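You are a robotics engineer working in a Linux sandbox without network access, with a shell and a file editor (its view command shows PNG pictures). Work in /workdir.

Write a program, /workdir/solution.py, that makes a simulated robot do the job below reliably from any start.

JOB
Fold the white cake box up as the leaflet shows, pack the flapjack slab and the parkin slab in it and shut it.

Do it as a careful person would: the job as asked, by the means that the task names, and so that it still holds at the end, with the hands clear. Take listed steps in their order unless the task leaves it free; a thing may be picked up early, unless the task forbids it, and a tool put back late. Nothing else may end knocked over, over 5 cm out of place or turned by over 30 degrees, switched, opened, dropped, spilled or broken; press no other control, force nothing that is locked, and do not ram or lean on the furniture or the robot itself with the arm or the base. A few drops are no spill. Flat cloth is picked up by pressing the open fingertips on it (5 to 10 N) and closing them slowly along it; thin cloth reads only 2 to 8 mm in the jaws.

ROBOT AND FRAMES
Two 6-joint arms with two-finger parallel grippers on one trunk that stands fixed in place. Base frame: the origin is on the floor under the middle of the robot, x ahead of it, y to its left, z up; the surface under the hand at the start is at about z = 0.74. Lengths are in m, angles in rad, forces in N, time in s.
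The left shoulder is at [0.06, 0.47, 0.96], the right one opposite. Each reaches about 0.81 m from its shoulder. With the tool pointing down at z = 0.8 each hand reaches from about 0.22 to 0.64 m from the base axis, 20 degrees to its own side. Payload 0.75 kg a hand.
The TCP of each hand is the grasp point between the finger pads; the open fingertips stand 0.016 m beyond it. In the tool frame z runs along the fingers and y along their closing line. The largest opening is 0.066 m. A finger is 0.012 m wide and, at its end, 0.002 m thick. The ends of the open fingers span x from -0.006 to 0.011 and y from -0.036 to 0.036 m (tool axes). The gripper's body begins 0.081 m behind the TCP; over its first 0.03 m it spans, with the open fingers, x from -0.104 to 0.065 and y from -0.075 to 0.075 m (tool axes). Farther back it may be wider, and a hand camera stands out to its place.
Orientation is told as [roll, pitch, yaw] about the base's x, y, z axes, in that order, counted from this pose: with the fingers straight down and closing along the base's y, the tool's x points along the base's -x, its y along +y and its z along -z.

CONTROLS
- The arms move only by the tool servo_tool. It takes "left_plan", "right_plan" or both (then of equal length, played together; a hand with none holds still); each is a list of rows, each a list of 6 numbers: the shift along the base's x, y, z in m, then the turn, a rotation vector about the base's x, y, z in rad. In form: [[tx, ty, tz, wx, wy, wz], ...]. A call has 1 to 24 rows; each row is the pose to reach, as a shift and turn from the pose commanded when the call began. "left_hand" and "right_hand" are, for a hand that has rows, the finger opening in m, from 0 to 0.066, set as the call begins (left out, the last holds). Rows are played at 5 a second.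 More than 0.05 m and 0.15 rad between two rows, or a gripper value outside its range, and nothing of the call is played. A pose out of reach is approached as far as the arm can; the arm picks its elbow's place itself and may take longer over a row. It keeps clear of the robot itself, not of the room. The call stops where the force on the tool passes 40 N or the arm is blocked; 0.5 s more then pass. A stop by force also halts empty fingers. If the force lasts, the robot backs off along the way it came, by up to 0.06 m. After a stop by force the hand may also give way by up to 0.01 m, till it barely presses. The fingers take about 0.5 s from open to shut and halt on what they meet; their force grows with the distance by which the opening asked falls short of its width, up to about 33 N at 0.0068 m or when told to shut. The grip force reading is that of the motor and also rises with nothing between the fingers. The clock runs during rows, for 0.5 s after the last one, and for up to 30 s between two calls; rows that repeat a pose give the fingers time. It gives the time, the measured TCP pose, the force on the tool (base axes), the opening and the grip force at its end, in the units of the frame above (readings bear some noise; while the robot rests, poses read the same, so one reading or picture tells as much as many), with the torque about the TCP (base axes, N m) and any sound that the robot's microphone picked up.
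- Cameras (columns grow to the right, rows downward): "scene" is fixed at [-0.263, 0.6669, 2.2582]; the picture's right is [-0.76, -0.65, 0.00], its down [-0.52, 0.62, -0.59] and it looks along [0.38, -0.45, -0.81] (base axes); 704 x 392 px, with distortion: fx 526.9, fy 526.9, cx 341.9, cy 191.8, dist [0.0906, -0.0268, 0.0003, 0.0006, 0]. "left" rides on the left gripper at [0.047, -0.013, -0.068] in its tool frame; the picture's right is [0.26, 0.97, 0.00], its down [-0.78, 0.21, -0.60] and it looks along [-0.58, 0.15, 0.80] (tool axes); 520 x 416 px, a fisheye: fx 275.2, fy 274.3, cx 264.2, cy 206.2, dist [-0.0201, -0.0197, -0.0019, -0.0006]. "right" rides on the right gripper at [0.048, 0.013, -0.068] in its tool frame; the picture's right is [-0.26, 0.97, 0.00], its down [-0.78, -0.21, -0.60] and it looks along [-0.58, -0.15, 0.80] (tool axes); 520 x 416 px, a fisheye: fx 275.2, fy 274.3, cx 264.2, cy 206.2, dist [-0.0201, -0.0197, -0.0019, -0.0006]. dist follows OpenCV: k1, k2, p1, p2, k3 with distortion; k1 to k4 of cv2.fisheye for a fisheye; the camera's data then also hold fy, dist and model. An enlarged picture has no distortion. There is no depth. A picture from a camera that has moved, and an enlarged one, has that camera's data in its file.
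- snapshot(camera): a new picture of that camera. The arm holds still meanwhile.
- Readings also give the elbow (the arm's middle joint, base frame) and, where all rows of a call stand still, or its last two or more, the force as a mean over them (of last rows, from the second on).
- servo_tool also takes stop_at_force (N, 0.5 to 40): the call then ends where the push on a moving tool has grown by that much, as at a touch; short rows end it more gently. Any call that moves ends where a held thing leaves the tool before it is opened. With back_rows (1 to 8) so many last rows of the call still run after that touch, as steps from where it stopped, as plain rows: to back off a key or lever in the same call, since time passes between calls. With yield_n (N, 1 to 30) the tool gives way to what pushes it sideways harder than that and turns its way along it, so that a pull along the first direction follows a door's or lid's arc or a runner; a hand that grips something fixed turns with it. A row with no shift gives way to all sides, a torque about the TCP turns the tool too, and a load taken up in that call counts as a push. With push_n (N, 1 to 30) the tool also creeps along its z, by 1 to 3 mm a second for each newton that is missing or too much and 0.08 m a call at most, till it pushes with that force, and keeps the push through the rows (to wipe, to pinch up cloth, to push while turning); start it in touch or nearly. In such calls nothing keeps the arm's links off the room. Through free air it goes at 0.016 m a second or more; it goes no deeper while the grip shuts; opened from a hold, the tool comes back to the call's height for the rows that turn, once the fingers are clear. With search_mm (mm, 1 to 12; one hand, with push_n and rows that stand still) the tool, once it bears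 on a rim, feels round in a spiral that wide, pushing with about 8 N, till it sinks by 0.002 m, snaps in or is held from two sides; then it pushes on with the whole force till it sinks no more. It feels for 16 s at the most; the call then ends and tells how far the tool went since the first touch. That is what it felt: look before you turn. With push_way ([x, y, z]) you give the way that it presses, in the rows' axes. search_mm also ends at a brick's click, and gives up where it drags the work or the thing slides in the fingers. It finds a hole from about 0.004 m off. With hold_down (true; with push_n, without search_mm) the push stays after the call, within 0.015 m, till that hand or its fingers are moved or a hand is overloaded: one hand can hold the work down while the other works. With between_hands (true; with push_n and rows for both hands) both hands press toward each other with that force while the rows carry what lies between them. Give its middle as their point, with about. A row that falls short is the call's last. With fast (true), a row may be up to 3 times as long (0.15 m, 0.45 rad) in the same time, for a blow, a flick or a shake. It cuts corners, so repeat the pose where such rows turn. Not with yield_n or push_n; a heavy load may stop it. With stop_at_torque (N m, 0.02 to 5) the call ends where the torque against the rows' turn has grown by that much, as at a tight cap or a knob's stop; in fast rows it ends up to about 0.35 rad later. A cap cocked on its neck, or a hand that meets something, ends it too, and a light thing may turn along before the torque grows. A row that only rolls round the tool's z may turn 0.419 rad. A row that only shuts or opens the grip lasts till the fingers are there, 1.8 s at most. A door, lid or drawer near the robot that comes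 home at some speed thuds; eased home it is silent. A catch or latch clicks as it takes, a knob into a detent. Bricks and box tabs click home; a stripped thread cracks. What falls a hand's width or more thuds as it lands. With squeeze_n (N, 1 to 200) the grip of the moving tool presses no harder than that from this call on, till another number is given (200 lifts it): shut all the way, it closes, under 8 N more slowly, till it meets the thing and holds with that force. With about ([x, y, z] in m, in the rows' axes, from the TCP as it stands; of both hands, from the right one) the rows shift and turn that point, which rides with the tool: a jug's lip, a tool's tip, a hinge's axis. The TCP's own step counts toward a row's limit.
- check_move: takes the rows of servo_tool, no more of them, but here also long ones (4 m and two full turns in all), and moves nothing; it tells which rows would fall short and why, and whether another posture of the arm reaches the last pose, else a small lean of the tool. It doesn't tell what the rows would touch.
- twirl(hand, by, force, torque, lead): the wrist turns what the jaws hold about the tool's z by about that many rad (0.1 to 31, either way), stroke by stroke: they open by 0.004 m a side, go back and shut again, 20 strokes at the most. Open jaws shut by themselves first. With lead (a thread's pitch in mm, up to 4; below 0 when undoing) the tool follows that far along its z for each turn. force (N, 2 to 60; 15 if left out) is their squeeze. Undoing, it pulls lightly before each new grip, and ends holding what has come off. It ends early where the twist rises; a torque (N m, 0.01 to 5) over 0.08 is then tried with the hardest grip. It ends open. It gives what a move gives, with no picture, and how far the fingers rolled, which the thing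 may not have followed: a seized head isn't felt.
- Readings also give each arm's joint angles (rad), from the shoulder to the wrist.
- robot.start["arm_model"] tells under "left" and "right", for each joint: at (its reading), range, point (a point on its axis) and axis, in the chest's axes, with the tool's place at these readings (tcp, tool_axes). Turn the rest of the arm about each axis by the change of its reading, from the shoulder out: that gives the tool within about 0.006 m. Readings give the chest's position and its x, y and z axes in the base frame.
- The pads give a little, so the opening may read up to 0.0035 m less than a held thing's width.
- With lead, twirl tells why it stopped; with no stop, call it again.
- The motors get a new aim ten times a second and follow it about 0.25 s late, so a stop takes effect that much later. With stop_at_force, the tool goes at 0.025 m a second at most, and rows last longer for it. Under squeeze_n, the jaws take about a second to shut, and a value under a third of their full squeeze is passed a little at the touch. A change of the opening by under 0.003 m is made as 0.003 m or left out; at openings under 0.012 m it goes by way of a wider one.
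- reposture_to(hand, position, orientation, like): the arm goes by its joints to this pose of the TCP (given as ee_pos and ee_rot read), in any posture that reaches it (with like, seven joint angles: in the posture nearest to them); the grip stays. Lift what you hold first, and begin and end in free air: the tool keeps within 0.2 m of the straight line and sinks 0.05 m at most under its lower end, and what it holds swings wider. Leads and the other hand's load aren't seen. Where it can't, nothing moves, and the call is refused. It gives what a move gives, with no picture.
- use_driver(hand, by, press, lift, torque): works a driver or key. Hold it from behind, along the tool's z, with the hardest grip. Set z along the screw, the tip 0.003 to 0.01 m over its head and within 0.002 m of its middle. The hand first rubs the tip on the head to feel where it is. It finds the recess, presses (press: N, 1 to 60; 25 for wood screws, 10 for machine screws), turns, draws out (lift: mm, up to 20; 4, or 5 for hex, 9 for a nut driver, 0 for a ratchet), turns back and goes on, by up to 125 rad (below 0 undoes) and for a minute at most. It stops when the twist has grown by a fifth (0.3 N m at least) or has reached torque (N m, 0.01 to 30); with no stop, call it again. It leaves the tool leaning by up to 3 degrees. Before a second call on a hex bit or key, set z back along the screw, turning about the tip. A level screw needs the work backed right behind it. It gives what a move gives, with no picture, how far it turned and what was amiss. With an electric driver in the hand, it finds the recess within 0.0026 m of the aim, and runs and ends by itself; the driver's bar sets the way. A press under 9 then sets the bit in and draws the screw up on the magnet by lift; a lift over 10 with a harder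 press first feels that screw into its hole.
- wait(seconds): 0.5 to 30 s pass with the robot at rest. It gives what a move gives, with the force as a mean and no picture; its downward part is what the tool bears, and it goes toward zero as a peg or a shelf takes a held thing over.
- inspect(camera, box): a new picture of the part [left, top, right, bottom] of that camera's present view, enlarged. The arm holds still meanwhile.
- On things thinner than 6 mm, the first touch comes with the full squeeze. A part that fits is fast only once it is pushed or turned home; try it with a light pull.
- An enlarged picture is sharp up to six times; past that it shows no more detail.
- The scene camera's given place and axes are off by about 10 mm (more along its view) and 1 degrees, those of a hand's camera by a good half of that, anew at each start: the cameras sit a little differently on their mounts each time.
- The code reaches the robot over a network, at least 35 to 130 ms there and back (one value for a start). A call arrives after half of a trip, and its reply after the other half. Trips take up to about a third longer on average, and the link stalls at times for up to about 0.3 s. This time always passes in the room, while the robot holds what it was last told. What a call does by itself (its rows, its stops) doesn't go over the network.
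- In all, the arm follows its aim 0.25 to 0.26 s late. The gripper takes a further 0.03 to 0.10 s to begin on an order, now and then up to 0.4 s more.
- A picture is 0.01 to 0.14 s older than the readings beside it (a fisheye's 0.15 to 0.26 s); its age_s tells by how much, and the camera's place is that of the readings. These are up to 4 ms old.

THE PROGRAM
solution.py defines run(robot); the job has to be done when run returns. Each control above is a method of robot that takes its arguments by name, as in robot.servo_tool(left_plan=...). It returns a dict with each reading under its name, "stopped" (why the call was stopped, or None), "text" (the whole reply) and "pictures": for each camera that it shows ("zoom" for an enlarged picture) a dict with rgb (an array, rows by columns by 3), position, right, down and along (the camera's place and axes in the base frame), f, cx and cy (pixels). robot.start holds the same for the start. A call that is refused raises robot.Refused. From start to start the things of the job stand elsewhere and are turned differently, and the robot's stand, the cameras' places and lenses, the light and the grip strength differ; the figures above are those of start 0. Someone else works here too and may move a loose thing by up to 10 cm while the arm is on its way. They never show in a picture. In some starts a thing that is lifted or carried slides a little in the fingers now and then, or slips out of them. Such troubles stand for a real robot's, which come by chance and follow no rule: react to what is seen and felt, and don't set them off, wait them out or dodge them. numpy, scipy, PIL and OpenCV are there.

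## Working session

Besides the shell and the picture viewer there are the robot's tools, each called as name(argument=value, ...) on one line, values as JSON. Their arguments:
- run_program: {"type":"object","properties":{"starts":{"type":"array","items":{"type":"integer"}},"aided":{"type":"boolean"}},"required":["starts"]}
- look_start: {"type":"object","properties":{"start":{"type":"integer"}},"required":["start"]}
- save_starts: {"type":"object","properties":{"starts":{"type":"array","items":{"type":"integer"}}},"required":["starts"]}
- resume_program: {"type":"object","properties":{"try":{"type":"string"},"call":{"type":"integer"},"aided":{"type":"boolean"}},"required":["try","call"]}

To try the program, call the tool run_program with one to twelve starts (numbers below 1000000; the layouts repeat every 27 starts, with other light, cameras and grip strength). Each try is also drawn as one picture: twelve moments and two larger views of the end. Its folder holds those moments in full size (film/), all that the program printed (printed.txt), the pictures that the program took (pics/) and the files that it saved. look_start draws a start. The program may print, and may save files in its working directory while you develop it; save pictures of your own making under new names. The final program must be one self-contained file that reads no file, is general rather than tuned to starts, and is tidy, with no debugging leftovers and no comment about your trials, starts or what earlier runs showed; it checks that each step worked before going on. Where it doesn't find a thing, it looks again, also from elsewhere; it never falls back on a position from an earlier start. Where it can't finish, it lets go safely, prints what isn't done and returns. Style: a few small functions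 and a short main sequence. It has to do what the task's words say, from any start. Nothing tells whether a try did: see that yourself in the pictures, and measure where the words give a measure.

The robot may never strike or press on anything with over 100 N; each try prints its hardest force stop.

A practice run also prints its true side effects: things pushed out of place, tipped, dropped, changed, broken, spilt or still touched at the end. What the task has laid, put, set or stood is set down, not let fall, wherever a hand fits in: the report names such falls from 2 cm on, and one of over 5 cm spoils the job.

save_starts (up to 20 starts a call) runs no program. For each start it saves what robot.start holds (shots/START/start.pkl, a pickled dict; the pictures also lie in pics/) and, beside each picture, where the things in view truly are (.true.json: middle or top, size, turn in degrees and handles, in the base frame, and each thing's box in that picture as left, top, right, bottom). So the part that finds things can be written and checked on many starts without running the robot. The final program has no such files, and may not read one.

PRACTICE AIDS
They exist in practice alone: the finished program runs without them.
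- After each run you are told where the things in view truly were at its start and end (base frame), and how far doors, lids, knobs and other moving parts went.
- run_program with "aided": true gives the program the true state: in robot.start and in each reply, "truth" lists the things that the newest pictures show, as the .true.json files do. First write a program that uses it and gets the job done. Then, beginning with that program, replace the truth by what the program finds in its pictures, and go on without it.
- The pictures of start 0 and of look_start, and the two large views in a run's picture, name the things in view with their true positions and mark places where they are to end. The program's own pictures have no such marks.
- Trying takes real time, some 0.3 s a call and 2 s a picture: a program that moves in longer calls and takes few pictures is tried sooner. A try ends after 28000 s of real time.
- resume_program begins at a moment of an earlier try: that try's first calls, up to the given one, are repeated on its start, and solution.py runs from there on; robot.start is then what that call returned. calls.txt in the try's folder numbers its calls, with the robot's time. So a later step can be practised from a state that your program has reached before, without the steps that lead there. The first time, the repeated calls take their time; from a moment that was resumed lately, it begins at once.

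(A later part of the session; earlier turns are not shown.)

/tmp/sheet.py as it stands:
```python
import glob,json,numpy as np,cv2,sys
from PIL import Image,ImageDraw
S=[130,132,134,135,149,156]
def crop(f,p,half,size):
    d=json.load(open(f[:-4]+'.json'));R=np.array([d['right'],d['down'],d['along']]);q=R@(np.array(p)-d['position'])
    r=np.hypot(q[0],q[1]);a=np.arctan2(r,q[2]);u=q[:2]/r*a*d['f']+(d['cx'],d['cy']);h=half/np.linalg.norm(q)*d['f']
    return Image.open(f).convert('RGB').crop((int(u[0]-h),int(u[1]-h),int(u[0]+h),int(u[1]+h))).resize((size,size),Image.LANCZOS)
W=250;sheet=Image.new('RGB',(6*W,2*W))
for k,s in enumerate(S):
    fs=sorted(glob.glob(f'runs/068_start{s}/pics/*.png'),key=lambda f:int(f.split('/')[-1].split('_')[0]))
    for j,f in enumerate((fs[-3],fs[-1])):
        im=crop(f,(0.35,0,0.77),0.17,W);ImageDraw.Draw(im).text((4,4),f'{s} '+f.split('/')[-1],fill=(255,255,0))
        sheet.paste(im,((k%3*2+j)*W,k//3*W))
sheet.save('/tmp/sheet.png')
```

```bash
cd /workdir; sed -i 's/^S=.*/S=[1001,2345,3690,4812,5277,6034,7458,8163,9529,10786,21403,35917]/; s/068_start/069_start/; s/(6\*W,2\*W)/(6*W,4*W)/; s/^W=250/W=220/' /tmp/sheet.py; python3 /tmp/sheet.py; cmp solution.py runs/069_start1001/solution.py && echo "solution.py is the one that was run"
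python3 - <<'E'
import glob
for d in sorted(glob.glob('runs/069_start*')):
    ph=[0]
    for c in [l.split()[3] for l in open(d+'/calls.txt')]:
        if c=='wait': ph.append(0)
        ph[-1]+=c=='snapshot'
    print(d[14:],ph)
E
```

```text
solution.py is the one that was run
1001 [31, 7, 4, 4, 8, 0, 3, 3, 6, 6, 18, 2]
10786 [35, 7, 4, 4, 8, 0, 3, 3, 6, 9, 21, 2]
21403 [31, 7, 4, 4, 8, 0, 3, 3, 6, 6, 18, 2]
2345 [32, 7, 4, 4, 12, 0, 3, 3, 6, 6, 18, 2]
35917 [35, 11, 4, 4, 8, 0, 3, 3, 6, 6, 18, 2]
3690 [35, 7, 4, 4, 8, 0, 3, 3, 6, 6, 18, 2]
4812 [35, 7, 4, 4, 8, 0, 3, 3, 6, 6, 18, 2]
5277 [32, 7, 4, 4, 8, 0, 3, 3, 6, 9, 18, 2]
6034 [35, 7, 4, 4, 8, 0, 3, 3, 6, 6, 18, 2]
7458 [35, 7, 4, 4, 8, 0, 3, 3, 6, 6, 18, 2]
8163 [31, 7, 4, 4, 8, 0, 3, 3, 6, 6, 18, 2]
9529 [39, 7, 4, 4, 8, 0, 3, 3, 6, 6, 18, 2]
```

View /tmp/sheet.png

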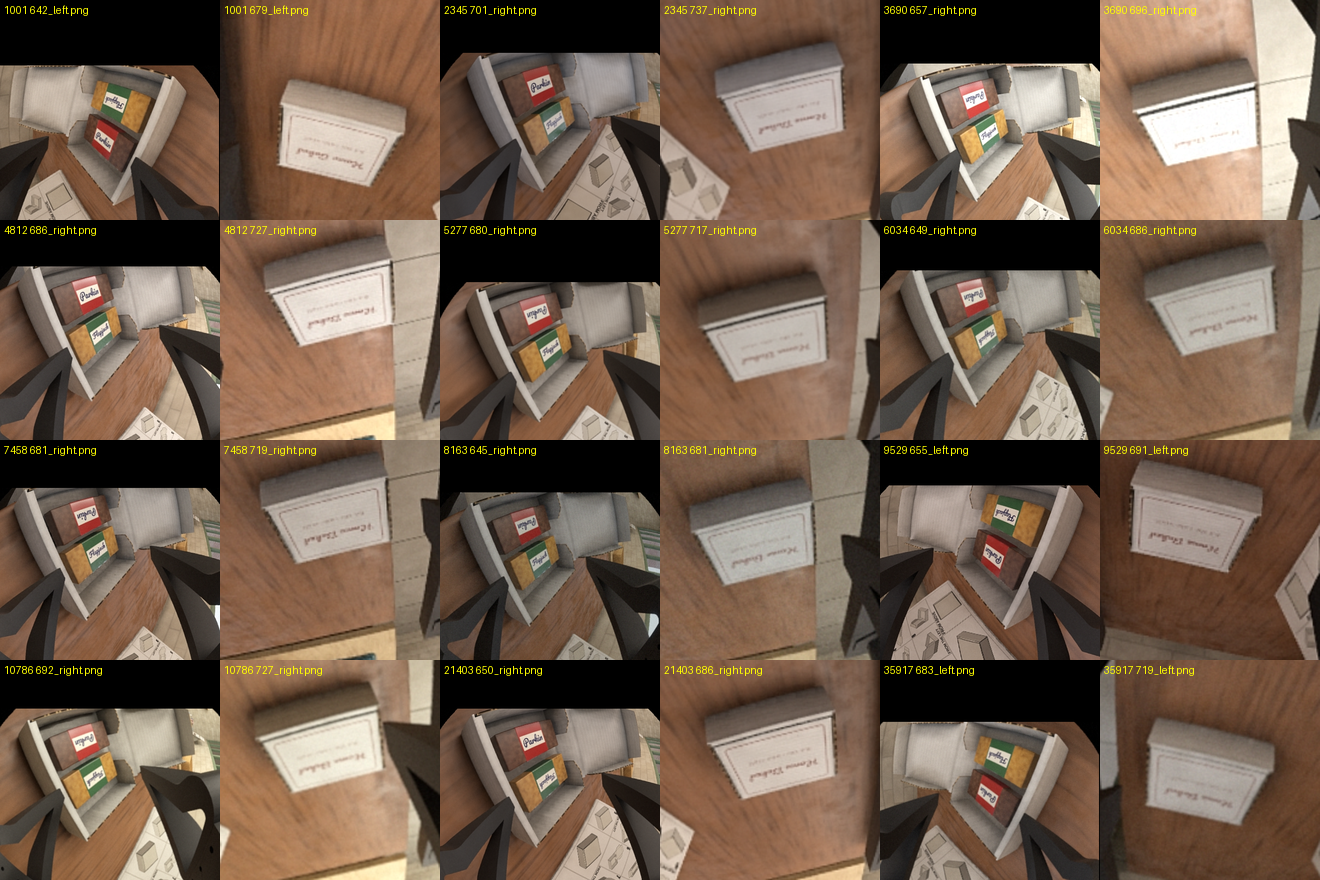

